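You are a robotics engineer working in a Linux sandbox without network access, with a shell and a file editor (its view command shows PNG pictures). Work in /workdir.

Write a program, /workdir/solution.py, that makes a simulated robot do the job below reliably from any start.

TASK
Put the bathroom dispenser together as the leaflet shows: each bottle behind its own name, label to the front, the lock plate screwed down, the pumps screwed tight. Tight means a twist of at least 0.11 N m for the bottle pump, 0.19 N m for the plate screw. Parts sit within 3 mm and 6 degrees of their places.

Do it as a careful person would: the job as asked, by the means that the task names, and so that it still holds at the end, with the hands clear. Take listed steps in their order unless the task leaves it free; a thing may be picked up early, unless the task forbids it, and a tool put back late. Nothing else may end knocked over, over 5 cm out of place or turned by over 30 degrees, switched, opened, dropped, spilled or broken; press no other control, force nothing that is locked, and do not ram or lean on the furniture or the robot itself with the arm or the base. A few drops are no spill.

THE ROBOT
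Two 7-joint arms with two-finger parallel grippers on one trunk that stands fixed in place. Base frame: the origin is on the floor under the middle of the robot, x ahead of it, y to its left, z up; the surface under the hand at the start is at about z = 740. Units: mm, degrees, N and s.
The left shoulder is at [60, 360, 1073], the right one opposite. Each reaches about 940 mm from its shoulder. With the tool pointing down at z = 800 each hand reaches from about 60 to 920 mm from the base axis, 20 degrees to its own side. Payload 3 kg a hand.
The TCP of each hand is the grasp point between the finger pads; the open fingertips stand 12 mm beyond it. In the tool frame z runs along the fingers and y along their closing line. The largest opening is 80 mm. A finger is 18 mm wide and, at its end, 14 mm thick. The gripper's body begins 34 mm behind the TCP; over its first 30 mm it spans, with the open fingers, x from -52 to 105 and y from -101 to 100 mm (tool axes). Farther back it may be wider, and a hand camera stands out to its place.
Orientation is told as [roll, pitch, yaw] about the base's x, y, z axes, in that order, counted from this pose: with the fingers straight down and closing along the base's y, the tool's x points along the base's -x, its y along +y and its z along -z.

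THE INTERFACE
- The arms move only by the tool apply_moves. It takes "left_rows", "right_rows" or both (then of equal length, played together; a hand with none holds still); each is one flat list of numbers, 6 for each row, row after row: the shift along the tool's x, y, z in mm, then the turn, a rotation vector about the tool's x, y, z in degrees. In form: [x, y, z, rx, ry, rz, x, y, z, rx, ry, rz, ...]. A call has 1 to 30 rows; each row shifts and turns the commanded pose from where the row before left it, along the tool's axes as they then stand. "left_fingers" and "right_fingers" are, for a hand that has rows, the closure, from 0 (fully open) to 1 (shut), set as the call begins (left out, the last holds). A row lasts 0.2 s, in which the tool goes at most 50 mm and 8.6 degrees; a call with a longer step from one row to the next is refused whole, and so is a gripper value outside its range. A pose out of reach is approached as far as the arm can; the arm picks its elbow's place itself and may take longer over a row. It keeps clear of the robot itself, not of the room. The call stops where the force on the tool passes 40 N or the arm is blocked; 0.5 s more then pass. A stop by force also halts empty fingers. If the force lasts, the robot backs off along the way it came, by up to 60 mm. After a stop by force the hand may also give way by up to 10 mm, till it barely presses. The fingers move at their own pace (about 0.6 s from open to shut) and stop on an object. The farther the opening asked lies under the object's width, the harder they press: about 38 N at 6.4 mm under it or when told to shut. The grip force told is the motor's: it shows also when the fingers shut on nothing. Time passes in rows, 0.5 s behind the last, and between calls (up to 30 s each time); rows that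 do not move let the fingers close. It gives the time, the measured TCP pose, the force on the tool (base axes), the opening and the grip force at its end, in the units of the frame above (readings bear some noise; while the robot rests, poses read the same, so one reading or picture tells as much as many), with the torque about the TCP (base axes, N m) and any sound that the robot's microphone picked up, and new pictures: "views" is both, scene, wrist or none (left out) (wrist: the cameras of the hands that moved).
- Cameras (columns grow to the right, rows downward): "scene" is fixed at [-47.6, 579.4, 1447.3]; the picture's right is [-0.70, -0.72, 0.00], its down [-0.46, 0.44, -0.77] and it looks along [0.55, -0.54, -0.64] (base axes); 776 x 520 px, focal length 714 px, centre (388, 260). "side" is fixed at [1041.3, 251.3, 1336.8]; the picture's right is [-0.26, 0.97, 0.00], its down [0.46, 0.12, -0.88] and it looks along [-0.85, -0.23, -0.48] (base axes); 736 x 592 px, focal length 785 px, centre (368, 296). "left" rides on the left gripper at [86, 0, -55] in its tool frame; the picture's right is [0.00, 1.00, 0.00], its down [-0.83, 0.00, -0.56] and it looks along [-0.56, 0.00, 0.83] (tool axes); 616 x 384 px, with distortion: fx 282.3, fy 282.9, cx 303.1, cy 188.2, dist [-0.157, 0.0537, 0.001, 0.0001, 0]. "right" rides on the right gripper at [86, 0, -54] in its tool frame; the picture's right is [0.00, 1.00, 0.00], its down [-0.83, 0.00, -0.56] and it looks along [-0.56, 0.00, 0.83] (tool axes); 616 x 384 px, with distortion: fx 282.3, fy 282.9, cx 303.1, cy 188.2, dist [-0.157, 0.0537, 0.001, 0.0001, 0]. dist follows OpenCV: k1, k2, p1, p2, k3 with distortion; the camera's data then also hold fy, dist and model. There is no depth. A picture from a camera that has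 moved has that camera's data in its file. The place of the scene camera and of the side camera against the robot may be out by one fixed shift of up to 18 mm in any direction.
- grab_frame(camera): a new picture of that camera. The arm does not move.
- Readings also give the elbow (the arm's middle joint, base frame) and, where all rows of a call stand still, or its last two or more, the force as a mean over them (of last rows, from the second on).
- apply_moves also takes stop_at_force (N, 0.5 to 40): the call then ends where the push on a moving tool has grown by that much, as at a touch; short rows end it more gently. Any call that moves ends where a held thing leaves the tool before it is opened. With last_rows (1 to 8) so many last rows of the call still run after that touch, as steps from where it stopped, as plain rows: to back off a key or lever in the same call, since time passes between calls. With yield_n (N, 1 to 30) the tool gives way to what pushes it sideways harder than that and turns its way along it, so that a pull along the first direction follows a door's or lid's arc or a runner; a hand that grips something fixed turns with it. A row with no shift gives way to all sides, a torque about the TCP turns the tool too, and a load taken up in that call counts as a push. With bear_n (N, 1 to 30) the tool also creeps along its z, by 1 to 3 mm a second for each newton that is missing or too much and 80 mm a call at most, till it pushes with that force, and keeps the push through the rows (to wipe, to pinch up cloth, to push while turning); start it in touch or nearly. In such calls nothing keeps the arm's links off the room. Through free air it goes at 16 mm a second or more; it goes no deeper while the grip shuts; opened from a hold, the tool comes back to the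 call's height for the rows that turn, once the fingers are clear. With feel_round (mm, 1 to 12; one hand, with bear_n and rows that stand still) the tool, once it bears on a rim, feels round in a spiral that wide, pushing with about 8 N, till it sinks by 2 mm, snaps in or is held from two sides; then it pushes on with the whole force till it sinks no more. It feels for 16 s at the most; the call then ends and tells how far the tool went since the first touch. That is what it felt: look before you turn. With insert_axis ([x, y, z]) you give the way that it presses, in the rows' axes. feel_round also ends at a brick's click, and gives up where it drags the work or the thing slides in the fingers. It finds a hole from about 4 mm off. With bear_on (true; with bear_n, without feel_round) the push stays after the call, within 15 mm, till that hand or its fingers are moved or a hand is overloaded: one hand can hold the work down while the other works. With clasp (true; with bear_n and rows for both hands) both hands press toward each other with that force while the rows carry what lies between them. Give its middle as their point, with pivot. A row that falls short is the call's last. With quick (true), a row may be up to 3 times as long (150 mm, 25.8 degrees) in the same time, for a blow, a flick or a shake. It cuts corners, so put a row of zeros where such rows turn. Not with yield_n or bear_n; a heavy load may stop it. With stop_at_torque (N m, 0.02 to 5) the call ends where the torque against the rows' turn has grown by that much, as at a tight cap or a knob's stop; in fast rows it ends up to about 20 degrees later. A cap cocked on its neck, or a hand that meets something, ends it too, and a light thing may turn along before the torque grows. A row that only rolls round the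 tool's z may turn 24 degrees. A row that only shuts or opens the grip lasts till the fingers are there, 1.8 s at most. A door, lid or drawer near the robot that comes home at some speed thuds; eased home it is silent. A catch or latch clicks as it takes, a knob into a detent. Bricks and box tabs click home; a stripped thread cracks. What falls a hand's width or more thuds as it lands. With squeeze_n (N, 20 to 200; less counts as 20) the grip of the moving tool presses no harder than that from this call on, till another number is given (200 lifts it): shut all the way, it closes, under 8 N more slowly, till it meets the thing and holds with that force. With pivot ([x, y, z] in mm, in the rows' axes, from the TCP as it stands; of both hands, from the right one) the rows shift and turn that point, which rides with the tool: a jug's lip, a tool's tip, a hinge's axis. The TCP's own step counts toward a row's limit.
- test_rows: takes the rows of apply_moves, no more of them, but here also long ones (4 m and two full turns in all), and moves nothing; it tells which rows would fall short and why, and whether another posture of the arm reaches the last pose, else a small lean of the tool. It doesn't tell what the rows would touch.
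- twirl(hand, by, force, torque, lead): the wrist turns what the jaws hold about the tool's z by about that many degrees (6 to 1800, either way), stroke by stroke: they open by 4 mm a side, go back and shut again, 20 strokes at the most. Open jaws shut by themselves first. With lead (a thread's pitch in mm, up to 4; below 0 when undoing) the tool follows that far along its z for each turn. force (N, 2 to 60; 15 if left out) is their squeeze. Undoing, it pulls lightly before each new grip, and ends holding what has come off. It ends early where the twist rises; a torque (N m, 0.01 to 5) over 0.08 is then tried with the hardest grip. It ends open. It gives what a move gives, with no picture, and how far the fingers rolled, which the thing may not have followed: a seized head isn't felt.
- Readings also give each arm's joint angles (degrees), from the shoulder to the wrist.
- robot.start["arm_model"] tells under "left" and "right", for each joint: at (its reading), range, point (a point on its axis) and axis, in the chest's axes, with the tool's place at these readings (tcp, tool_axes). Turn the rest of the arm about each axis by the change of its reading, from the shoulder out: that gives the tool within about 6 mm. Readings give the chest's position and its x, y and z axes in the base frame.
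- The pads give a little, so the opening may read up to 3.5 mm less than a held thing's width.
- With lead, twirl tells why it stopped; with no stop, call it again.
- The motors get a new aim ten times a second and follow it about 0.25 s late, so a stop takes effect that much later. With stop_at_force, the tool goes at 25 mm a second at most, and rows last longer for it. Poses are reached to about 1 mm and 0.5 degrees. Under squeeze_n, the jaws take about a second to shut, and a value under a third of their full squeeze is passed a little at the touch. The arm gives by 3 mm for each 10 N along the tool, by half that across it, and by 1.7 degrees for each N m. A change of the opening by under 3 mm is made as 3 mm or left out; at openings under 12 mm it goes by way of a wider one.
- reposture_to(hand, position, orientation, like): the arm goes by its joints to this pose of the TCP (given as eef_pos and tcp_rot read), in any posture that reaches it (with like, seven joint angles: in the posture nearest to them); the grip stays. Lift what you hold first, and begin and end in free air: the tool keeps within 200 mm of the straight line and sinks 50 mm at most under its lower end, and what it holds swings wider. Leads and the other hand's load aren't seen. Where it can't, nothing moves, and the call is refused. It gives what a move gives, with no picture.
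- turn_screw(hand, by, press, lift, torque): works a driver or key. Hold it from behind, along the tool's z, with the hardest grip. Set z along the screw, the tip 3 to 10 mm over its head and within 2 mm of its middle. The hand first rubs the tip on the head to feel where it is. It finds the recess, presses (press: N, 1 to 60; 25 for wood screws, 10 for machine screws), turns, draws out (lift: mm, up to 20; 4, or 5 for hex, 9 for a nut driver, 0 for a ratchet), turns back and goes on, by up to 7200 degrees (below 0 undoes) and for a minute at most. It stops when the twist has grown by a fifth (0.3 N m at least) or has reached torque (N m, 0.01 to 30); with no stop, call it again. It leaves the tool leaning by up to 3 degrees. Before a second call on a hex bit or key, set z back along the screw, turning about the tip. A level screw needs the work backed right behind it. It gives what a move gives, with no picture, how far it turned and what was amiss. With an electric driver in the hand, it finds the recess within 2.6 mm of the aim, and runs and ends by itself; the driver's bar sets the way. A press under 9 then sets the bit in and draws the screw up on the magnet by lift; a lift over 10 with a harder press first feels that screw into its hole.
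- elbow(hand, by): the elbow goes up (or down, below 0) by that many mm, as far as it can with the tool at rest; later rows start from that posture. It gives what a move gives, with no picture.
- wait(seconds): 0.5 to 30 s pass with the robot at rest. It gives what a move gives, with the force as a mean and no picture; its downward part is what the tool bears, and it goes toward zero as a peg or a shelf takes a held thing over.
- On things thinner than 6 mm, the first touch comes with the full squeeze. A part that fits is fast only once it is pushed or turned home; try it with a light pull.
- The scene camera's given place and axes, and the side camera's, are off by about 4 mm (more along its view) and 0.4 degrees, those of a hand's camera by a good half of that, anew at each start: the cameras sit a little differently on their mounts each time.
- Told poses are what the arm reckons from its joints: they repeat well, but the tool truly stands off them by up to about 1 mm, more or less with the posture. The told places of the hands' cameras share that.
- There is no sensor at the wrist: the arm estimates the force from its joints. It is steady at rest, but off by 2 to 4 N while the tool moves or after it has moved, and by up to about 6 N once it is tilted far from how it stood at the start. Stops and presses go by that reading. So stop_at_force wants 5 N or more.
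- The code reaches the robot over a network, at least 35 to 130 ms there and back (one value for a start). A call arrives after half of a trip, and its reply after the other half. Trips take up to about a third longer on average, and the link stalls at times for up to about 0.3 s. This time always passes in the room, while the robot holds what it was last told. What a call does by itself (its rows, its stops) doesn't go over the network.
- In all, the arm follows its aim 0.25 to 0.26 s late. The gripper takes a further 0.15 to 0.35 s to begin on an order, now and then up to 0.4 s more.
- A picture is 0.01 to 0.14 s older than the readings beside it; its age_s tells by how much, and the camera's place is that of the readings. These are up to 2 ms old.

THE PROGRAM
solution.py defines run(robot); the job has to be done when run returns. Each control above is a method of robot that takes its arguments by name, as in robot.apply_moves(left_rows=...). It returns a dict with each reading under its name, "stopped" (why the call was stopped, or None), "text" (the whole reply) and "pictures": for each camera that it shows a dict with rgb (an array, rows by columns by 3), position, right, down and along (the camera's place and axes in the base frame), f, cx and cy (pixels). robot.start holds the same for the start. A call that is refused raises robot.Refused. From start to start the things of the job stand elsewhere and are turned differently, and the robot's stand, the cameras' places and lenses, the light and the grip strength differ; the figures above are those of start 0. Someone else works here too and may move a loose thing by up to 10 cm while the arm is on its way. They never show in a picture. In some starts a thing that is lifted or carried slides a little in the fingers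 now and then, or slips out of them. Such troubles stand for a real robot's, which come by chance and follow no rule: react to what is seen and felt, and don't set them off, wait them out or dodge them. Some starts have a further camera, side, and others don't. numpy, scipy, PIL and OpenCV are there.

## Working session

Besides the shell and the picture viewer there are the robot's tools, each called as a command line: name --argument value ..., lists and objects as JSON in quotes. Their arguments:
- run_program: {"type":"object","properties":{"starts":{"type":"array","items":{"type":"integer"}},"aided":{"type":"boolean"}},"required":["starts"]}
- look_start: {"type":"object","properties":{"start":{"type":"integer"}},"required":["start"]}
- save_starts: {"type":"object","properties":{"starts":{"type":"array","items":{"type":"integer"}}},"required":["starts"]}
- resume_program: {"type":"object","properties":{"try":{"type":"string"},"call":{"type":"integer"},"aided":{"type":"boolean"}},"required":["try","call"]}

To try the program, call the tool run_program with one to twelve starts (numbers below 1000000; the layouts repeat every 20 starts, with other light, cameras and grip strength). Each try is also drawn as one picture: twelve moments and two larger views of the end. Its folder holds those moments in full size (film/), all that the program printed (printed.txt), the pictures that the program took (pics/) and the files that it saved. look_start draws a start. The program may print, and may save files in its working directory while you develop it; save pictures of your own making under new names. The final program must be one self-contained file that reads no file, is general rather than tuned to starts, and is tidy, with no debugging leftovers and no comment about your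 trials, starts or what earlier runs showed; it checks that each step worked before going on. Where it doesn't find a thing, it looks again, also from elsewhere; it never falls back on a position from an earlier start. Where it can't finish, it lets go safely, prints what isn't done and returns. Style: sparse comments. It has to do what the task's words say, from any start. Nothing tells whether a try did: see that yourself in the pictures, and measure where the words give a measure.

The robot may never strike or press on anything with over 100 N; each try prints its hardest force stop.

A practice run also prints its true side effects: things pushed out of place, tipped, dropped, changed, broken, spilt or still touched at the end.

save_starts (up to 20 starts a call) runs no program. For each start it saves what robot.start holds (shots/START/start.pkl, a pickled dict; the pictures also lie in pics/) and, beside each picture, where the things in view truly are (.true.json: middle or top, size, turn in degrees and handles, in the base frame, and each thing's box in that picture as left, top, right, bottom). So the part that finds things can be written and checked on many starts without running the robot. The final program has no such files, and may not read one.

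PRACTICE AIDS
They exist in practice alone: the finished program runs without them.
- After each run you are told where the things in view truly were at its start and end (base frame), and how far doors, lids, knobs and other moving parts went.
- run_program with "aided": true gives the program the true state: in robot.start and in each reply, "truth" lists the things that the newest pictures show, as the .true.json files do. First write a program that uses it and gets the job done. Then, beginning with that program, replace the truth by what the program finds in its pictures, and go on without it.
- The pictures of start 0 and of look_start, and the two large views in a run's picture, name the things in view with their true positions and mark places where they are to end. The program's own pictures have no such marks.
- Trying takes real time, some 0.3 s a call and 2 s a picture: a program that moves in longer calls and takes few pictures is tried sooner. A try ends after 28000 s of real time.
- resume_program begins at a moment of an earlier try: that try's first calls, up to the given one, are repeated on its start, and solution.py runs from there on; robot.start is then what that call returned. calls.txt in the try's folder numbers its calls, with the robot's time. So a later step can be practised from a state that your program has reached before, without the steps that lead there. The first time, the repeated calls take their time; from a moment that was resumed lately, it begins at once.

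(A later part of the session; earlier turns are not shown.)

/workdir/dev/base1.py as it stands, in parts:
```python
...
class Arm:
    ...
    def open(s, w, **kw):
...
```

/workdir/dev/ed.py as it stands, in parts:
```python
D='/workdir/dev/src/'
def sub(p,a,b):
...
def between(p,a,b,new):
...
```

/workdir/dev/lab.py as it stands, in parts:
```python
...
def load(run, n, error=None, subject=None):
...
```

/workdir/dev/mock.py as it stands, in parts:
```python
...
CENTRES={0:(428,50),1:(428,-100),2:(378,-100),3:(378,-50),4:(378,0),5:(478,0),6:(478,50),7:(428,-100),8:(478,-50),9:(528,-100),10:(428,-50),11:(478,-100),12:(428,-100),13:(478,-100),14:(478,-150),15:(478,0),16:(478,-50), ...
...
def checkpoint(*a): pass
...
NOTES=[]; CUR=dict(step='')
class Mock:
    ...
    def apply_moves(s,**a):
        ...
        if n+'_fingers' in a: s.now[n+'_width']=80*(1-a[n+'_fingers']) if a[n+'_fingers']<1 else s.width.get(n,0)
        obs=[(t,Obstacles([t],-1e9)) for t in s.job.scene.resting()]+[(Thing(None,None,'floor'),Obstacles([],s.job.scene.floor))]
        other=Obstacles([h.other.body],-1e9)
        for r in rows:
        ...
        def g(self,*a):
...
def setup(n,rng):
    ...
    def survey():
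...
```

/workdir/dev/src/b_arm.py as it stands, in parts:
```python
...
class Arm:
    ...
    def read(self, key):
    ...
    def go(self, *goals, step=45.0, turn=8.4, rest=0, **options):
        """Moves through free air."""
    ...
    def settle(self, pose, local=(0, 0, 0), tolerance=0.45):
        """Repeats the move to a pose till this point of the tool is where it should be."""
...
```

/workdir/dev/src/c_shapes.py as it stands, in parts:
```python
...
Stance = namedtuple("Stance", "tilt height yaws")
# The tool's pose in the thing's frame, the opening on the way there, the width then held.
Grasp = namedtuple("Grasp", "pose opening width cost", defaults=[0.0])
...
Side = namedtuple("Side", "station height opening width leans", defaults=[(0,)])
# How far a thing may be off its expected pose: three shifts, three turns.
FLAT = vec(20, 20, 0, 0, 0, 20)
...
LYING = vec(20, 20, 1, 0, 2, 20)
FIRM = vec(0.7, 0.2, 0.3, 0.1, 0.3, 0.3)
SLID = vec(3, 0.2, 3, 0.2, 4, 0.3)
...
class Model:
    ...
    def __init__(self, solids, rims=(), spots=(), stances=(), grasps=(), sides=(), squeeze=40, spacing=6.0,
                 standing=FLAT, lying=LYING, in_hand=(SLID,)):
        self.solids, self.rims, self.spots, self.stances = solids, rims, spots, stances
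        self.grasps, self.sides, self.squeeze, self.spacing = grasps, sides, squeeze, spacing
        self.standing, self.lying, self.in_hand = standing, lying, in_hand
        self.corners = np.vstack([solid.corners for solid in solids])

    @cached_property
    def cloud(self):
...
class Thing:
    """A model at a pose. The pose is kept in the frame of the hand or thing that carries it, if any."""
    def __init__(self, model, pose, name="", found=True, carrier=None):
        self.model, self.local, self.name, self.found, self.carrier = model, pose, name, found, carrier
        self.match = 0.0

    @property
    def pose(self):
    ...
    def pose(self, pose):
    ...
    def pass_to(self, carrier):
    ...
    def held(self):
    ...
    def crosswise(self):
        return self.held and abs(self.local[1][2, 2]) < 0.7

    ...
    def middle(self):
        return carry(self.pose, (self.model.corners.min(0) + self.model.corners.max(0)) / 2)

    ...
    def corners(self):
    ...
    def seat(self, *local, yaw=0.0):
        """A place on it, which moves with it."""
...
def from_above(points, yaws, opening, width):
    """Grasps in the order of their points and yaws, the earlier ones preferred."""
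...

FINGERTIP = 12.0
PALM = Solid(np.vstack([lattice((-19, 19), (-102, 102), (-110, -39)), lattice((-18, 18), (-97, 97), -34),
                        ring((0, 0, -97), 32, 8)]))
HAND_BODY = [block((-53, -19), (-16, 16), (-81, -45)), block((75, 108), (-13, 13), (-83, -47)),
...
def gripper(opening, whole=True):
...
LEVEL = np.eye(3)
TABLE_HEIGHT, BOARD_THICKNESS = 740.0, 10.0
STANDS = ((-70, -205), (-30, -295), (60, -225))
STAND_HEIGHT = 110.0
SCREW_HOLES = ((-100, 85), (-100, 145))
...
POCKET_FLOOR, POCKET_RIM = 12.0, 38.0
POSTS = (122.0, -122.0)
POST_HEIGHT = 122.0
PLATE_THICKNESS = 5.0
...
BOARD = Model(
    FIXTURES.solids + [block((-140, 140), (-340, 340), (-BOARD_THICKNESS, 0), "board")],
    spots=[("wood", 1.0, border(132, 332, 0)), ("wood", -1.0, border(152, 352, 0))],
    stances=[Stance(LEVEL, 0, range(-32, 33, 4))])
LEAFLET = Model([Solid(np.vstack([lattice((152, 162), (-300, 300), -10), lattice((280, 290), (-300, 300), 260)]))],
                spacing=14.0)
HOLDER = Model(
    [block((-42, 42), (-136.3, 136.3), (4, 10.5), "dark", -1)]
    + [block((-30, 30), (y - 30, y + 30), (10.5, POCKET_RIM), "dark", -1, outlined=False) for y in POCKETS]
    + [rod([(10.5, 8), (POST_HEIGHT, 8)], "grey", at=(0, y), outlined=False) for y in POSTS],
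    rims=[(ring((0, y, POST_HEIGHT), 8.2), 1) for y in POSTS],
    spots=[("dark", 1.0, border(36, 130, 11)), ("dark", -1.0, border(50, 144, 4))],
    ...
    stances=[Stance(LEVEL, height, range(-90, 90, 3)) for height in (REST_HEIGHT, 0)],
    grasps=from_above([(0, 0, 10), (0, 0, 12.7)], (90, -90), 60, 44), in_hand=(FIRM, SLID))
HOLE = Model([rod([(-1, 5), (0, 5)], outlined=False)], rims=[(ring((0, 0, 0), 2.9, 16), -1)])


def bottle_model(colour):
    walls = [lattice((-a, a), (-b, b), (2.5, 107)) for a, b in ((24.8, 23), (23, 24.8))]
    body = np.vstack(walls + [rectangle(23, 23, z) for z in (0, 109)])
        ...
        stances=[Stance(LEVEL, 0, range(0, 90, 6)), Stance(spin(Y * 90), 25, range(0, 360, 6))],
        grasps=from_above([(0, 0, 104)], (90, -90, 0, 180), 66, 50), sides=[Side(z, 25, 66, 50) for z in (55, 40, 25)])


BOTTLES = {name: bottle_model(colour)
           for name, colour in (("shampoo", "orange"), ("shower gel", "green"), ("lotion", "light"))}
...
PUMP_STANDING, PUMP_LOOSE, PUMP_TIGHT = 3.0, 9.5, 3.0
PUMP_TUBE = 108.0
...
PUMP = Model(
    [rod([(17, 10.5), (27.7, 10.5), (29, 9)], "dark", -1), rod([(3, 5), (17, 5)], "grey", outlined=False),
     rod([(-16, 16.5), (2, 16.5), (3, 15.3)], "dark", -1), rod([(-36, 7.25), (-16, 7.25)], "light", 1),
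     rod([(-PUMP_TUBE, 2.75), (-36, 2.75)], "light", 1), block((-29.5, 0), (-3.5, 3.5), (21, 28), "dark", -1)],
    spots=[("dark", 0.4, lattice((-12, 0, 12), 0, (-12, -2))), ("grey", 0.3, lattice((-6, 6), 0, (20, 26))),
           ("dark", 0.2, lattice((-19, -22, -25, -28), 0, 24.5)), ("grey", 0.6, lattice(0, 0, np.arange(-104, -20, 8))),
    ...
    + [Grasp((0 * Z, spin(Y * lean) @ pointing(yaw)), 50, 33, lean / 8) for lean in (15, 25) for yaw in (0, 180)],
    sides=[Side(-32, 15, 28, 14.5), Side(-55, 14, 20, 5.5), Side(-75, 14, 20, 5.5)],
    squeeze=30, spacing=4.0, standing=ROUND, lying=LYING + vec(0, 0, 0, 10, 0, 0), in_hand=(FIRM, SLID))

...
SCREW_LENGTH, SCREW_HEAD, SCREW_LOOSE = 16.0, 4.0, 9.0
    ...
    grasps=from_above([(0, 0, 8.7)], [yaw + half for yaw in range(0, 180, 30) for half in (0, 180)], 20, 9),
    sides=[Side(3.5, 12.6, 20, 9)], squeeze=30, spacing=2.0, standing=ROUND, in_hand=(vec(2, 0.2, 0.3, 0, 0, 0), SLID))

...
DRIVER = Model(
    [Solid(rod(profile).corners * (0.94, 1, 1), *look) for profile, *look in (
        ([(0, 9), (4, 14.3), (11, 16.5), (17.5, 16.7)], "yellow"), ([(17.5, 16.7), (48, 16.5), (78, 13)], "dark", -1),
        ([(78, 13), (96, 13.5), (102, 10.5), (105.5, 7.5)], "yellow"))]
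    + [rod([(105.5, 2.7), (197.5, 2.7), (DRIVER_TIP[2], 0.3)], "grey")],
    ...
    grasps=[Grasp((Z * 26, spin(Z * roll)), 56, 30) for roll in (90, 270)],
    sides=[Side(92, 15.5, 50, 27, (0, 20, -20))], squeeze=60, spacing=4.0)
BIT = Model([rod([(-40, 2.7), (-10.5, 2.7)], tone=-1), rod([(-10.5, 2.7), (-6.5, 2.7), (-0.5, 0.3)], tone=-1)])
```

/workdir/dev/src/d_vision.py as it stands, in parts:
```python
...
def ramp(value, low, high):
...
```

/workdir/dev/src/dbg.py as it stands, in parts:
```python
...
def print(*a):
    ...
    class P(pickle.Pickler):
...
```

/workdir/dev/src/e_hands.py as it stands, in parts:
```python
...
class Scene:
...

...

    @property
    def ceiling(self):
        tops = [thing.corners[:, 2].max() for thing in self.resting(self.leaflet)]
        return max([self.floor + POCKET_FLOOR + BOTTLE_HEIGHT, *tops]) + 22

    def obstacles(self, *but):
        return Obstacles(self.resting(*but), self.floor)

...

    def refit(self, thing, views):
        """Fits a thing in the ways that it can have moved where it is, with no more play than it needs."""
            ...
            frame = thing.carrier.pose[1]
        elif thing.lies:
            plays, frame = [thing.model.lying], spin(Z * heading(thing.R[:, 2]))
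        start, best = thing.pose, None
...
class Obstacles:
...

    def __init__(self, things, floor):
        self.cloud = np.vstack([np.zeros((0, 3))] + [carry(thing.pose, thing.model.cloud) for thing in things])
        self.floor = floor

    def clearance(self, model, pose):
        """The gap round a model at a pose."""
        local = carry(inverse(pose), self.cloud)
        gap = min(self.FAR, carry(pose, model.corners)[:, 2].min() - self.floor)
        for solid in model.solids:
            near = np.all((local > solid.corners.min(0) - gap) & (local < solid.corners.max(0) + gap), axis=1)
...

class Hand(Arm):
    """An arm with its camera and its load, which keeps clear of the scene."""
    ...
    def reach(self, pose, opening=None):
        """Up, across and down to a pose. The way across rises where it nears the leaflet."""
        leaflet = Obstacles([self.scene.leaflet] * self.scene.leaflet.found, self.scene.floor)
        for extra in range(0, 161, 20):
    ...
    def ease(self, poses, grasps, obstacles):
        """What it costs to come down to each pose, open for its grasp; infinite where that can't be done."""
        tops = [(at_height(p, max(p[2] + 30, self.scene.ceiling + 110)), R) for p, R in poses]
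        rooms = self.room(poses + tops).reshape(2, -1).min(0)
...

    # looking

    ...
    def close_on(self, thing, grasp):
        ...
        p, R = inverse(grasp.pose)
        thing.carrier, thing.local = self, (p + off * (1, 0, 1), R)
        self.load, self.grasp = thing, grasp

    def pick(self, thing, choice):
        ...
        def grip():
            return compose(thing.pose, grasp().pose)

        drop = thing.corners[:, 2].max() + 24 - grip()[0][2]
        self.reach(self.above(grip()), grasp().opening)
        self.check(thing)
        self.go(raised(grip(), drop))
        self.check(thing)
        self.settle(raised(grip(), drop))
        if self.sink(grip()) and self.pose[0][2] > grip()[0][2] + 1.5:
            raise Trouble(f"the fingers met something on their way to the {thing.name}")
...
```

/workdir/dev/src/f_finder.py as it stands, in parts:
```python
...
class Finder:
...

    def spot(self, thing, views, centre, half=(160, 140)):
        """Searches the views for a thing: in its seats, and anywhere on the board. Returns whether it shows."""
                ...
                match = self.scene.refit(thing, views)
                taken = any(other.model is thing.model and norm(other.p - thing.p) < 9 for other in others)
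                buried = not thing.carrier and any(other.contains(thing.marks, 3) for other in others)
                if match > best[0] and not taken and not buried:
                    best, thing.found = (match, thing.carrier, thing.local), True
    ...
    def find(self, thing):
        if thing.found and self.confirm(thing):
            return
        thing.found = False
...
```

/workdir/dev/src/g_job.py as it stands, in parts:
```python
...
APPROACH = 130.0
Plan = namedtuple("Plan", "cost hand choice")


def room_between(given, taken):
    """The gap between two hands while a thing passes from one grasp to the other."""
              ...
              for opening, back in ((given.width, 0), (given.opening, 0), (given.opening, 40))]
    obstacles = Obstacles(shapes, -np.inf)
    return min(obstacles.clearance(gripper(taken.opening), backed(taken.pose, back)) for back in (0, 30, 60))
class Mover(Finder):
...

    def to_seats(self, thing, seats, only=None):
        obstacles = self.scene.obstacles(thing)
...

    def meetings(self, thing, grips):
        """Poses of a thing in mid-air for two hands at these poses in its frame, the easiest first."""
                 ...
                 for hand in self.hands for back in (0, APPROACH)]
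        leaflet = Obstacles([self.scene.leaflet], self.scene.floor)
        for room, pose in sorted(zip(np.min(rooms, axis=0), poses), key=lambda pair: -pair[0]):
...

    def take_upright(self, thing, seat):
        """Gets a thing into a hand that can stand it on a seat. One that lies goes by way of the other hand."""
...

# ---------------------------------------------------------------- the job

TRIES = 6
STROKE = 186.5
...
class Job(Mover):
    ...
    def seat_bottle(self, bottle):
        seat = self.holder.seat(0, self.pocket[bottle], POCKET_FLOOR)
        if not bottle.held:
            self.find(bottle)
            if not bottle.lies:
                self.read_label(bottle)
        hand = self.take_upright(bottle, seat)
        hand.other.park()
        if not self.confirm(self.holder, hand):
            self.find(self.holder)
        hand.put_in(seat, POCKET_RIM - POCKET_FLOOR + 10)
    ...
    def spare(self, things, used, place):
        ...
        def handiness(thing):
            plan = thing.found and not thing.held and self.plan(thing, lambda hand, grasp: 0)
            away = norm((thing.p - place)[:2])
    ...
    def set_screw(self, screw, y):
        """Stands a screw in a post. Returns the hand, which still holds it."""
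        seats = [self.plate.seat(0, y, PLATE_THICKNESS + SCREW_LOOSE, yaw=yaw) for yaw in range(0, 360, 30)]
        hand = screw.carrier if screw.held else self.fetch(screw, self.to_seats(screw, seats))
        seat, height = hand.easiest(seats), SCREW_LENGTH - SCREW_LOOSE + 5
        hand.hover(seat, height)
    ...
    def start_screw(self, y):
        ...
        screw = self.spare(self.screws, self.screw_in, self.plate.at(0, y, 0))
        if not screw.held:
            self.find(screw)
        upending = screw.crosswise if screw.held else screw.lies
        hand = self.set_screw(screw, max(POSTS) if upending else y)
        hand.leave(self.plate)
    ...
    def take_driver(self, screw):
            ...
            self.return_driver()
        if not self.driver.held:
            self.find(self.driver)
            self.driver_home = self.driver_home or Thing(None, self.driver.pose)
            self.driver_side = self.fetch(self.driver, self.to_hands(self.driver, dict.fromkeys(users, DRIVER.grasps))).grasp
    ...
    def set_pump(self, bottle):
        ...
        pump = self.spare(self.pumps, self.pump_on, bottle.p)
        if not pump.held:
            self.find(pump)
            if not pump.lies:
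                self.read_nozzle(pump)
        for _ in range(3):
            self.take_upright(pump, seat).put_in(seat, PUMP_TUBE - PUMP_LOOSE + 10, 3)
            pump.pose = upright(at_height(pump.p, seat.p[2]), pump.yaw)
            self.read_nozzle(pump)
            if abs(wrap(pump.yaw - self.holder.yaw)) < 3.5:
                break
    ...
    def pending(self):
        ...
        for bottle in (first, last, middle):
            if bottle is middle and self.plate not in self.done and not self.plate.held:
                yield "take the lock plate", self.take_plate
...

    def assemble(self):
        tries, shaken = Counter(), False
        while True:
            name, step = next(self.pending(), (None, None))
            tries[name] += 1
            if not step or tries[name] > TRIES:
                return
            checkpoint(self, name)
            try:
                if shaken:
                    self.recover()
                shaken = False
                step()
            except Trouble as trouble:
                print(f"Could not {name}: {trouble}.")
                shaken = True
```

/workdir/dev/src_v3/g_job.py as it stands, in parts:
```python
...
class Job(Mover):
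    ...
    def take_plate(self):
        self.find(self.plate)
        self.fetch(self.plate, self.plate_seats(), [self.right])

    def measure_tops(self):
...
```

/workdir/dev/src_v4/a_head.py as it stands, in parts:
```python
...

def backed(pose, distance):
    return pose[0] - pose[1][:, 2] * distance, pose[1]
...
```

```bash
cd /workdir; cp -r dev/src dev/src_v5; cat dev/ed.py; cat > /tmp/p1.py <<'EOF'
exec(open('/workdir/dev/ed.py').read())
C='c_shapes.py'
between(C,"# The tool's pose in the thing's frame, the opening","# How far a thing may be off",'''# The tool's pose in the thing's frame, the opening on the way there, the width then held. A rough grasp only serves to
# shift a thing. With a skew, the hand comes down turned by so much, and the thing swings round as the fingers shut.
Grasp = namedtuple("Grasp", "pose opening width cost rough skew", defaults=[0.0, False, 0.0])
# A family of grasps across a fallen thing, at a station on its axis. A lean above zero is toward its top.
Side = namedtuple("Side", "station opening width leans skews back", defaults=[(0,), (0,), 0.0])
''')
sub(C,'''FIRM = vec(''','''ASKEW = vec(20, 20, 6, 6, 6, 20)
FIRM = vec(''')
sub(C,'''                 standing=FLAT, lying=LYING, in_hand=(SLID,)):''','''                 standing=FLAT, lying=LYING, in_hand=(SLID,), rolls=(0,)):''')
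sub(C,'''        self.standing, self.lying, self.in_hand = standing, lying, in_hand
''','''        self.standing, self.lying, self.in_hand, self.rolls = standing, lying, in_hand, rolls
''')
sub(C,'''        self.corners = np.vstack([solid.corners for solid in solids])
''','''        self.corners = np.vstack([solid.corners for solid in solids])
        self.middle = (self.corners.min(0) + self.corners.max(0)) / 2
''')
sub(C,'''        return carry(self.pose, (self.model.corners.min(0) + self.model.corners.max(0)) / 2)''','''        return carry(self.pose, self.model.middle)''')
sub(C,'''        self.match = 0.0
''','''        self.match, self.askew = 0.0, False
''')
sub(C,'''    @property
    def middle(self):''','''    @property
    def fallen(self):
        """Whether it has to be stood up before it can be used."""
        return self.carrier.grasp.rough if self.held else self.R[2, 2] < 0.9

    @property
    def middle(self):''')
sub(C,'''FINGERTIP = 12.0
''','''FINGERTIP = 12.0
FINGER_ENDS = lattice((-9.5, 9.5), (-25, 25), FINGERTIP)
''')
sub(C,'''TABLE_HEIGHT, BOARD_THICKNESS = 740.0, 10.0
''','''TABLE_HEIGHT, BOARD_THICKNESS = 740.0, 10.0
BOARD_HALF = vec(140, 340)
''')
sub(C,'''    grasps=from_above([(0, 0, 10), (0, 0, 12.7)], (90, -90), 60, 44), in_hand=(FIRM, SLID))''',
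'''    grasps=from_above([(0, 0, 10), (0, 0, 12.7)], (90, -90), 60, 44)
    + [Grasp((vec(0, y, z), spin(X * lean) @ pointing(yaw)), 60, 44, abs(y) / 50 + abs(lean) / 20, True)
       for y in (0, 35, -35, 70, -70, 105, -105) for z, lean in ((8, 0), (12.7, 0), (8, 35), (8, -35)) for yaw in (90, -90)]
    + [Grasp((vec(-19 * np.sin(np.radians(roll)), y, 2.5), spin(Y * -roll) @ pointing(yaw)), 24, 5, 2 + abs(y) / 50, True)
       for y in (35, -35, 105, -105) for roll in (90, -90) for yaw in (90, -90)],
    in_hand=(FIRM, SLID), rolls=(0, 25, -25, 55, -55, 90))''')
sub(C,'''        grasps=from_above([(0, 0, 104)], (90, -90, 0, 180), 66, 50), sides=[Side(z, 25, 66, 50) for z in (55, 40, 25)])''',
'''        grasps=from_above([(0, 0, 104)], (90, -90, 0, 180), 66, 50), rolls=(0, 30, -30),
        sides=[Side(95, 66, 50, (45, 35, 55, 0), back=10), Side(70, 66, 50, (0, 30, -30), back=14),
               Side(40, 66, 50, (0, 30, -30), back=14), Side(15, 66, 50, (0, -30, -50), back=10)]
        + [Side(z, 78, 50, (0,), (15, -15), 4) for z in (90, 55, 20)])''')
sub(C,'''    sides=[Side(-32, 15, 28, 14.5), Side(-55, 14, 20, 5.5), Side(-75, 14, 20, 5.5)],
''','''    sides=[Side(-5, 50, 33, (45, 35, 55, 0, -25), (0, 18, -18), 3), Side(-28, 50, 14.5, (0, -30), (0, 25, -25))]
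    + [Side(z, 32, 5.5, (0, 30, -30), (0, 20, -20, 40, -40)) for z in (-55, -75, -95)],
''')
sub(C,"sides=[Side(3.5, 12.6, 20, 9)]","sides=[Side(3.5, 20, 9)]")
sub(C,"sides=[Side(92, 15.5, 50, 27, (0, 20, -20))], squeeze=60","sides=[Side(92, 50, 27, (0, 20, -20), back=3), Side(60, 56, 31, (0, 30, -30), (0, 20, -20)), Side(25, 56, 33, (0, 30, -30))],\n    squeeze=60")

H='e_hands.py'
between(H,"    def obstacles(self, *but):","    def refit(",'''    def ground(self, points):
        """The height of the board under the points, or of the table beside it."""
        over = np.all(np.abs(carry(inverse(self.board.pose), points)[:, :2]) < BOARD_HALF + 8, axis=1)
        return self.floor - BOARD_THICKNESS * ~over

    def obstacles(self, *but):
        return Obstacles(self.resting(*but), self.ground)

    def grasps(self, thing):
        """A thing's own grasps, or those across it if it has fallen over."""
        if not (thing.fallen and thing.model.sides):
            return thing.model.grasps
        roll, grasps = heading(thing.R.T @ -Z), []
        if thing.model in BOTTLES.values():
            roll -= wrap(roll, 90)
        for rank, side in enumerate(thing.model.sides):
            for lean, half in itertools.product(side.leans, (0, 180)):
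                R = spin(Z * roll) @ spin(Y * (90 + lean)) @ spin(Z * half)
                p = Z * side.station - R[:, 2] * side.back
                ends = carry(compose(thing.pose, (p, R)), FINGER_ENDS)
                p += thing.R[2] * max(0, 0.6 + (self.ground(ends) - ends[:, 2]).max())
                grasps += [Grasp((p, R), side.opening, side.width, rank / 2 + abs(lean) / 40 + abs(skew) / 10, True, skew)
                           for skew in side.skews]
        return grasps

''')
sub(H,'''        elif thing.lies:
''','''        elif thing.askew:
            plays = [ASKEW]
        elif thing.lies:
''')
sub(H,'''    def __init__(self, things, floor):''','''    def __init__(self, things, ground=lambda points: -np.inf):''')
sub(H,"        self.floor = floor\n\n    def clear","        self.ground = ground\n\n    def clear")
sub(H,'''        local = carry(inverse(pose), self.cloud)
        gap = min(self.FAR, carry(pose, model.corners)[:, 2].min() - self.floor)
''','''        local, corners = carry(inverse(pose), self.cloud), carry(pose, model.corners)
        gap = min(self.FAR, (corners[:, 2] - self.ground(corners)).min())
''')
s=open('/workdir/dev/src/'+H).read().replace("Obstacles([self.scene.leaflet] * self.scene.leaflet.found, self.scene.floor)","Obstacles([self.scene.leaflet] * self.scene.leaflet.found)"); open('/workdir/dev/src/'+H,'w').write(s)
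sub(H,'''class Hand(Arm):''','''def grip_on(thing, grasp):
    """The tool's pose as the fingers begin to shut."""
    p, R = compose(thing.pose, grasp.pose)
    return p, spin(Z * grasp.skew) @ R


class Hand(Arm):''')
sub(H,'''            return compose(thing.pose, grasp().pose)
''','''            return grip_on(thing, grasp())
''')
sub(H,'''        thing.carrier, thing.local = self, (p + off * (1, 0, 1), R)
''','''        thing.carrier, thing.local, thing.askew = self, (p + off * (1, 0, 1), R), False
''')
between(H,"        tops = [(at_height(p, max(p[2] + 30","    # looking",'''        costs = np.full(len(poses), np.inf)
        fair = [i for i, (p, R) in enumerate(poses) if self.side * p[1] > -ACROSS and R[2, 2] < 0.3]
        tops = [(at_height(p, max(p[2] + 30, self.scene.ceiling + 110)), R) for p, R in poses]
        rooms = self.room([ends[i] for ends in (poses, tops) for i in fair]).reshape(2, -1).min(0) if fair else []
        for i, room in zip(fair, rooms):
            gap = Obstacles.FAR if room > 3 else 0
            for height in (4, 15, 35, 70):
                if gap > 2:
                    gap = min(gap, obstacles.clearance(gripper(grasps[i].opening), raised(poses[i], height)))
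            if gap > 2:
                costs[i] = ramp(-self.side * poses[i][0][1], 0, ACROSS) + 1.5 * ramp(-room, -18, -3) + 3 * ramp(-gap, -8, -2)
        return costs

''')

G='g_job.py'
sub(G,"Obstacles(shapes, -np.inf)","Obstacles(shapes)")
sub(G,"Obstacles([self.scene.leaflet], self.scene.floor)","Obstacles([self.scene.leaflet])")
between(G,"    def to_seats(self","    def meetings(",'''    def to_seats(self, thing, seats, tilt=None, only=None):
        """With a tilt, rough grasps will do too, as long as the hand ends up leaning no more than that."""
        obstacles = self.scene.obstacles(thing)

        def purpose(hand, grasp):
            if only not in (None, hand) or grasp.rough and not tilt:
                return np.inf
            poses = [compose(seat.pose, grasp.pose) for seat in seats]
            poses = [pose for pose in poses if -pose[1][2, 2] > np.cos(np.radians(tilt or 90))]
            return hand.ease(poses, [grasp] * len(poses), obstacles).min(initial=np.inf)

        return purpose

    def to_hands(self, wanted):
        def purpose(hand, grasp):
            gap = max((room_between(grasp, end) for end in wanted.get(hand.other, ())), default=0)
            return 3 * ramp(-gap, -12, -4) if gap > 4 else np.inf

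        return purpose

    def plan(self, thing, purpose, start=None):
        """The easiest hand and grasp for a purpose, or None."""
        ghost, obstacles = Thing(thing.model, start or thing.pose), self.scene.obstacles(thing)
        grasps, itself = self.scene.grasps(ghost), Obstacles([ghost])

        def fits(grasp):
            p, R = grip_on(ghost, grasp)
            swings = [spin(Z * grasp.skew * share) for share in (0.5, 1) if grasp.skew]
            return (-R[2, 2] > 0.5 and (not grasp.rough or itself.clearance(gripper(grasp.opening), (p, R)) > 1.5)
                    and all(obstacles.clearance(ghost.model, (p + Z * 4 + S @ (ghost.p - p), S @ ghost.R)) > 1 for S in swings))

        choices, best = [i for i, grasp in enumerate(grasps) if fits(grasp)], Plan(np.inf, None, None)
        for hand in self.hands:
            if not hand.load:
                costs = hand.ease([grip_on(ghost, grasps[i]) for i in choices], [grasps[i] for i in choices], obstacles)
                for cost, i in sorted((cost + grasps[i].cost, i) for cost, i in zip(costs, choices)):
                    if cost < best.cost:
                        best = min(best, Plan(cost + purpose(hand, grasps[i]), hand, i), key=lambda plan: plan.cost)
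        return best if best.hand else None

    def take(self, thing, plan):
        if not plan:
            raise Trouble(f"no hand can get at the {thing.name}")
        plan.hand.other.park()
        plan.hand.pick(thing, plan.choice)
        return plan.hand

    def free_spots(self, thing, lying):
        """Groups of seats on open parts of the board, the nearest and roomiest first."""
        model, obstacles = thing.model, self.scene.obstacles(thing)
        tall = obstacles.cloud[obstacles.cloud[:, 2] > self.scene.floor + 45]
        stances = [stance for stance in model.stances if (stance.tilt[2, 2] < 0.7) == lying]
        spots = carry(self.board.pose, lattice(np.linspace(-90, 90, 5), np.arange(-270, 271, 45), 0))

        def remoteness(spot):
            return norm((spot - thing.middle)[:2]) - 3 * min(120, np.linalg.norm((tall - spot)[:, :2], axis=1).min())

        for spot in sorted(spots, key=remoteness):
            turns = [(spin(Z * yaw) @ self.board.R @ stance.tilt, stance.height) for yaw in range(0, 360, 45) for stance in stances[-1:]]
            seats = [Thing(model, (at_height(spot - R @ model.middle, self.scene.floor + height), R)) for R, height in turns]
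            seats = [seat for seat in seats if np.all(np.abs(carry(inverse(self.board.pose), seat.corners)[:, :2]) < BOARD_HALF)
                     and obstacles.clearance(model, raised(seat.pose, 10)) > 8]
            if seats:
                yield seats

    def set_down(self, hand, seats):
        hand.put_in(hand.easiest(seats), 15, 4)

    def put_aside(self, hand):
        """Leaves a hand's load on the board, the way up that it is held."""
        thing = hand.load
        for stops in self.free_spots(thing, thing.lies or not thing.model.stands):
            if np.isfinite(self.to_seats(thing, stops, STEEP)(hand, hand.grasp)):
                return self.set_down(hand, stops)
        raise Trouble(f"there is no room to put the {thing.name} down")

    def shift(self, thing, purpose):
        """Moves a thing to where it can be taken up for a purpose."""
        for stops in itertools.islice(self.free_spots(thing, bool(thing.fallen and thing.model.sides)), 12):
            stops = [stop for stop in stops if self.plan(thing, purpose, stop.pose)]
            plan = stops and self.plan(thing, self.to_seats(thing, stops, STEEP))
            if plan:
                self.set_down(self.take(thing, plan), stops)
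                return self.find(thing)

    def fetch(self, thing, purpose):
        """Takes a thing up for a purpose, first moving it to a better place if need be."""
        if thing.held:
            if np.isfinite(purpose(thing.carrier, thing.carrier.grasp)):
                return thing.carrier
            self.put_aside(thing.carrier)
            self.find(thing)
        plan = self.plan(thing, purpose)
        if not plan and self.plan(thing, anything):
            self.shift(thing, purpose)
            plan = self.plan(thing, purpose)
        return self.take(thing, plan)

''')
sub(G,'''Plan = namedtuple("Plan", "cost hand choice")
''','''STEEP = 58.0
Plan = namedtuple("Plan", "cost hand choice")


def anything(hand, grasp):
    return 0.0
''')
between(G,"    def take_upright(","\n# ---------------------------------------------------------------- the job","")
EOF
python3 /tmp/p1.py; grep -n "take_upright\|\.fetch(\|to_hands\|\.lies" dev/src/g_job.py dev/src/f_finder.py
```

```text
D='/workdir/dev/src/'
def sub(p,a,b):
    s=open(D+p).read(); assert a in s,(p,a); open(D+p,'w').write(s.replace(a,b))
def between(p,a,b,new):
    s=open(D+p).read(); i=s.index(a); j=s.index(b,i+1) if b else len(s); open(D+p,'w').write(s[:i]+new+s[j:])
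dev/src/g_job.py:38:    def to_hands(self, wanted):
dev/src/g_job.py:96:        for stops in self.free_spots(thing, thing.lies or not thing.model.stands):
dev/src/g_job.py:201:            if not bottle.lies:
dev/src/g_job.py:203:        hand = self.take_upright(bottle, seat)
dev/src/g_job.py:221:        self.fetch(self.plate, self.to_seats(self.plate, self.plate_seats(), self.right))
dev/src/g_job.py:268:            return not thing.held, not thing.found, away > 10, not plan, thing.lies, away + 50 * (plan.cost if plan else 0)
dev/src/g_job.py:275:        hand = screw.carrier if screw.held else self.fetch(screw, self.to_seats(screw, seats))
dev/src/g_job.py:295:        upending = screw.crosswise if screw.held else screw.lies
dev/src/g_job.py:331:            self.driver_side = self.fetch(self.driver, self.to_hands(self.driver, dict.fromkeys(users, DRIVER.grasps))).grasp
dev/src/g_job.py:338:            self.fetch(self.driver, self.to_seats(self.driver, [self.driver_home]))
dev/src/g_job.py:435:            if not pump.lies:
dev/src/g_job.py:438:            self.take_upright(pump, seat).put_in(seat, PUMP_TUBE - PUMP_LOOSE + 10, 3)
dev/src/f_finder.py:35:                if bottle.found and not bottle.lies and self.scene.refit(bottle, views) > GOOD_MATCH:
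```

```bash
cd /workdir; cat > /tmp/p2.py <<'EOF'
exec(open('/workdir/dev/ed.py').read())
A,C,H,F,G='a_head.py','c_shapes.py','e_hands.py','f_finder.py','g_job.py'
sub(A,'''def backed(pose''','''def drawn(tool, distance):
    """A tool's pose, moved up as steeply as it can without moving along its closing line."""
    p, R = tool
    return p + unit(Z - R[2, 1] * R[:, 1]) * distance, R


def backed(pose''')
sub(C,"return self.held and abs(self.local[1][2, 2]) < 0.7","return self.held and self.carrier.grasp.rough")
sub(C,"return self.carrier.grasp.rough if self.held else self.R[2, 2] < 0.9","return self.crosswise if self.held else self.R[2, 2] < 0.9")
sub(H,"raised(poses[i], height)","drawn(poses[i], height)")
sub(H,'''        self.reach(self.above(grip()), grasp().opening)
        self.check(thing)
        self.go(raised(grip(), drop))
        self.check(thing)
        self.settle(raised(grip(), drop))
''','''        self.reach(self.above(drawn(grip(), drop)), grasp().opening)
        self.check(thing)
        self.go(drawn(grip(), drop))
        self.check(thing)
        self.settle(drawn(grip(), drop))
''')
sub(F,'''        if thing.found and self.confirm(thing):
            return''','''        if thing.held or thing.found and self.confirm(thing):
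            return''')
sub(G,'''        stances = [stance for stance in model.stances if (stance.tilt[2, 2] < 0.7) == lying]
''','''        stances = [(tilt, height) for tilt, height, _ in model.stances
                   if (tilt[2, 2] < 0.7) == lying and height + (model.corners @ tilt[2]).min() < 3]
''')
sub(G,'''            turns = [(spin(Z * yaw) @ self.board.R @ stance.tilt, stance.height) for yaw in range(0, 360, 45) for stance in stances[-1:]]
''','''            turns = [(spin(Z * yaw) @ self.board.R @ tilt, height) for yaw in range(0, 360, 45) for tilt, height in stances]
''')
between(G,"    def set_down(self","    def shift(self",'''    def set_down(self, hand, seats):
        seat = hand.easiest(seats)
        hand.put_in(seat, 15 - bool(seat.carrier) * hand.load.model.corners[:, 2].min(), 4)

    def put_aside(self, hand):
        """Leaves a hand's load where it is safe."""
        thing = hand.load
        holes = [turned(seat) for seat in self.seats(thing) if thing in self.pumps + self.screws and self.is_free(seat, thing)]
        for stops in itertools.chain(holes, self.free_spots(thing, False), self.free_spots(thing, True)):
            if np.isfinite(self.to_seats(thing, stops, STEEP)(hand, hand.grasp)):
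                return self.set_down(hand, stops)
        raise Trouble(f"there is no room to put the {thing.name} down")

    def stand_up(self, thing, stops):
        self.set_down(self.fetch(thing, self.to_seats(thing, stops, STEEP)), stops)
        self.find(thing)

''')
sub(G,'''def room_between(''','''def turned(seat):
    """A seat for a round thing, at all yaws."""
    return [Thing(None, compose(seat.local, upright((0, 0, 0), yaw)), carrier=seat.carrier) for yaw in range(0, 360, 30)]


def room_between(''')
sub(F,'''    def spot(self, thing''','''    def is_free(self, place, thing):
        """Whether no other thing of this kind is at the place."""
        return not any(other.model is thing.model and norm(other.p - place.p) < 9 for other in self.scene.resting(thing))

    def spot(self, thing''')
sub(F,'''                taken = any(other.model is thing.model and norm(other.p - thing.p) < 9 for other in others)
''','')
sub(F,"and not taken and not buried","and self.is_free(thing, thing) and not buried")
between(G,"        if not bottle.held:\n            self.find(bottle)","        hand.other.park()",'''        self.find(bottle)
        if bottle.fallen:
            self.stand_up(bottle, [stop for stops in itertools.islice(self.free_spots(bottle, False), 4) for stop in stops])
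        if not bottle.held:
            self.read_label(bottle)
        hand = self.fetch(bottle, self.to_seats(bottle, [seat]))
''')
sub(G,"        self.fetch(self.plate, self.to_seats(self.plate, self.plate_seats(), self.right))",
"        self.find(self.plate)\n        only = None if self.done.issuperset(self.bottles) else self.right\n        self.fetch(self.plate, self.to_seats(self.plate, self.plate_seats(), only=only))")
sub(G,"if bottle is middle and self.plate not in self.done and not self.plate.held:","if bottle is middle and self.plate not in self.done and (self.plate.crosswise or not self.plate.held):")
sub(G,"plan = thing.found and not thing.held and self.plan(thing, lambda hand, grasp: 0)","plan = thing.found and not thing.held and self.plan(thing, anything)")
sub(G,"not plan, thing.lies, away","not plan, thing.fallen, away")
sub(G,'''        seats = [self.plate.seat(0, y, PLATE_THICKNESS + SCREW_LOOSE, yaw=yaw) for yaw in range(0, 360, 30)]
        hand = screw.carrier if screw.held else self.fetch(screw, self.to_seats(screw, seats))
''','''        seats = turned(self.plate.seat(0, y, PLATE_THICKNESS + SCREW_LOOSE))
        hand = self.fetch(screw, self.to_seats(screw, seats, 105))
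''')
sub(G,'''        if not screw.held:
            self.find(screw)
        upending = screw.crosswise if screw.held else screw.lies
''','''        self.find(screw)
        upending = screw.fallen
''')
sub(G,"self.to_hands(self.driver, dict","self.to_hands(dict")
sub(G,'''        if not self.driver.held:
            self.fetch(self.driver, self.to_seats(self.driver, [self.driver_home]))''','''        if not self.driver.held:
            self.find(self.driver)
            self.fetch(self.driver, self.to_seats(self.driver, [self.driver_home], STEEP))''')
between(G,"        if not pump.held:\n            self.find(pump)","            pump.pose = upright(at_height",'''        self.find(pump)
        if pump.fallen:
            self.stand_up(pump, turned(seat))
        if not pump.held:
            self.read_nozzle(pump)
        for _ in range(3):
            self.fetch(pump, self.to_seats(pump, [seat])).put_in(seat, PUMP_TUBE - PUMP_LOOSE + 10, 3)
''')
between(G,"    def assemble(self):",None,'''    def assemble(self):
        tries, shaken = Counter(), False
        while max(tries.values(), default=0) < TRIES:
            name = "bring the hands into the open"
            try:
                if shaken:
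                    self.recover()
                name, step = next(self.pending(), (None, None))
                if not step:
                    return
                checkpoint(self, name)
                step()
                shaken = False
            except Trouble as trouble:
                print(f"Could not {name}: {trouble}.")
                tries[name] += 1
                shaken = True
''')
EOF
python3 /tmp/p2.py; cat > dev/t17.py <<'EOF'
# feasibility of picking up recorded lying pumps
import sys; argv=sys.argv; sys.argv=['x']
exec(open('/workdir/dev/mock.py').read())
D=pickle.load(open('/workdir/dev/pumps.pkl','rb'))
def assembled(job):
    job.survey()
    for b in job.bottles: b.pose=job.holder.seat(0,job.pocket[b],POCKET_FLOOR).pose; b.pass_to(job.holder); job.done.add(b)
    job.plate.pose=job.holder.seat(0,0,POST_HEIGHT).pose; job.plate.pass_to(job.holder); job.done.add(job.plate)
    for s,y in zip(job.screws,POSTS): s.pose=job.plate.seat(0,y,9).pose; job.screw_in[y]=s; job.done.add(s)
for k,(B,standing,lying) in D.items():
    n=int(k.split('start')[1])%20
    if not lying or argv[1:] and str(n) not in argv[1:]: continue
    m,job=setup(n,np.random.default_rng(0)); assembled(job); NOTES.clear(); t0=time.time()
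    for p,pose in zip(job.pumps,lying): p.carrier=None; p.pose=pose
    for p,pose in zip(job.pumps[len(lying):],standing): p.pose=upright(pose[0] if len(pose)==2 else pose)
    _t0=Mover.take
    def _tk(self,t,plan):
        if plan and t.fallen: g=self.scene.grasps(t)[plan.choice]; NOTES.append('[z%.0f lean%.0f skew%.0f]'%(g.pose[0][2],np.degrees(np.arcsin(-g.pose[1][2,2])),g.skew))
        return _t0(self,t,plan)
    Mover.take=_tk
    try: job.assemble()
    except Exception as e: print('   EXC',traceback.format_exc()[-600:])
    Mover.take=_t0
    print('L%d %s %.0fs'%(n,CENTRES[n],time.time()-t0),' '.join(NOTES))
    print('    ','; '.join('%s: %s %.0f'%(*k,v[0]) for k,v in m.seen.items()),flush=True)
EOF
sed -i 's/^TRIES = 6/TRIES = 6/' dev/src/g_job.py
(timeout 560 python3 dev/t17.py 0 4 7 8 9 10 2>&1 | uniq > /tmp/o1 &  timeout 560 python3 dev/t17.py 11 12 13 14 18 19 2>&1 | uniq > /tmp/o2; wait); cat /tmp/o1 /tmp/o2 | cut -c1-400
```

```text
Traceback (most recent call last):
  File "/workdir/dev/t17.py", line 13, in <module>
    m,job=setup(n,np.random.default_rng(0)); assembled(job); NOTES.clear(); t0=time.time()
                                             ~~~~~~~~~^^^^^
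  File "/workdir/dev/t17.py", line 6, in assembled
    job.survey()
    ~~~~~~~~~~^^
  File "<string>", line 87, in survey
  File "src", line 1047, in park
  File "src", line 1036, in reach
  File "src", line 240, in go
  File "src", line 225, in play
  File "src", line 296, in call
  File "<string>", line 40, in apply_moves
  File "src", line 983, in clearance
TypeError: 'float' object is not callable
Traceback (most recent call last):
  File "/workdir/dev/t17.py", line 13, in <module>
    m,job=setup(n,np.random.default_rng(0)); assembled(job); NOTES.clear(); t0=time.time()
                                             ~~~~~~~~~^^^^^
  File "/workdir/dev/t17.py", line 6, in assembled
    job.survey()
    ~~~~~~~~~~^^
  File "<string>", line 87, in survey
  File "src", line 1047, in park
  File "src", line 1036, in reach
  File "src", line 240, in go
  File "src", line 225, in play
  File "src", line 296, in call
  File "<string>", line 40, in apply_moves
  File "src", line 983, in clearance
TypeError: 'float' object is not callable
```

```bash
cd /workdir; sed -i "s/Obstacles(\[t\],-1e9)/Obstacles([t])/; s/Obstacles(\[\],s.job.scene.floor)/Obstacles([],s.job.scene.ground)/; s/Obstacles(\[h.other.body\],-1e9)/Obstacles([h.other.body])/" dev/mock.py
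(timeout 560 python3 dev/t17.py 0 4 7 8 9 10 2>&1 | uniq > /tmp/o1 &  timeout 560 python3 dev/t17.py 11 12 13 14 18 19 2>&1 | uniq > /tmp/o2; wait); cat /tmp/o1 /tmp/o2 | cut -c1-400
```

```text
Could not put a pump on the shower gel bottle: no hand can get at the pump.
L0 (428, 50) 16s pump:l0.6
     set_pump: left load hits stands -6
L4 (378, 0) 21s pump:r0.0 pump:l0.8 [z-3 lean45 skew0] pump:l3.8 pump:l0.0
     set_pump: right load hits stands -6; set_pump: left load hits stands -6; set_pump: left load hits lock plate -1; set_pump: left load hits shampoo bottle -4
Could not put a pump on the shampoo bottle: no hand can get at the pump.
L7 (428, -100) 22s pump:r0.0 pump:r2.7
     set_pump: right load hits stands -6
Could not put a pump on the shampoo bottle: no hand can get at the pump.
L8 (478, -50) 17s pump:r0.0 pump:r0.7
     set_pump: right load hits stands -6
Could not put a pump on the shampoo bottle: no hand can get at the pump.
L9 (528, -100) 273s pump:r0.0 pump:r0.0
     set_pump: right load hits stands -7
Could not put a pump on the shampoo bottle: no hand can get at the pump.
L10 (428, -50) 16s pump:r0.0 pump:l1.1
     set_pump: right load hits stands -6; set_pump: left load hits stands -6
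L11 (478, -100) 61s pump:r0.0 pump:r0.9 [z-5 lean-0 skew0] pump:r3.0 [z-3 lean35 skew0] pump:r1.0 pump:r0.0
     set_pump: right load hits stands -6; set_pump: right load hits lock plate -1; set_pump: right load hits shampoo bottle -4
Could not put a pump on the shampoo bottle: no hand can get at the pump.
L12 (428, -100) 22s pump:r0.0 pump:r2.6
     set_pump: right load hits stands -7
Could not put a pump on the shampoo bottle: no hand can get at the pump.
L13 (478, -100) 17s pump:r0.0 pump:r0.9
     set_pump: right load hits stands -7
Could not put a pump on the shampoo bottle: no hand can get at the pump.
L14 (478, -150) 260s pump:r0.0 pump:r1.0
     set_pump: right load hits stands -6
```

```bash
cd /workdir; cat > dev/t18.py <<'EOF'
import sys; argv=sys.argv; sys.argv=['x']
exec(open('/workdir/dev/mock.py').read())
D=pickle.load(open('/workdir/dev/pumps.pkl','rb')); ims=[]
for k,(B,standing,lying) in D.items():
    if not lying: continue
    n=int(k.split('start')[1])%20; B=at_height(B,750); im=np.full((330,380,3),255,np.uint8)
    def px(P): P=P-B; return np.int32(np.stack([P[:,0]+220,-P[:,1]-70],1))
    for t,c in [(Thing(BOARD,upright(B)),(150,200,230)),(Thing(HOLDER,upright(B+(85,0,0))),(90,90,90)),(Thing(LEAFLET,upright(B)),(200,200,200)),(Thing(DRIVER,(B+(-100,42,16.8),spin(Z*-90)@spin(Y*92.8))),(0,200,200))]+[(Thing(PUMP,p),(0,0,200)) for p in lying]:
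        for s in t.model.solids: cv2.polylines(im,[cv2.convexHull(px(carry(t.pose,s.corners)))],True,c if s.colour!='grey' or t.model is not BOARD else (0,0,0),1)
    cv2.putText(im,'L%d %s'%(n,CENTRES[n]),(5,320),0,0.5,(0,0,0)); ims.append(im)
M=np.vstack([np.hstack(ims[i:i+4]) for i in range(0,12,4)]); cv2.imwrite('/workdir/viz/m1.png',M)
EOF
python3 dev/t18.py
```

```text
(no output)
```

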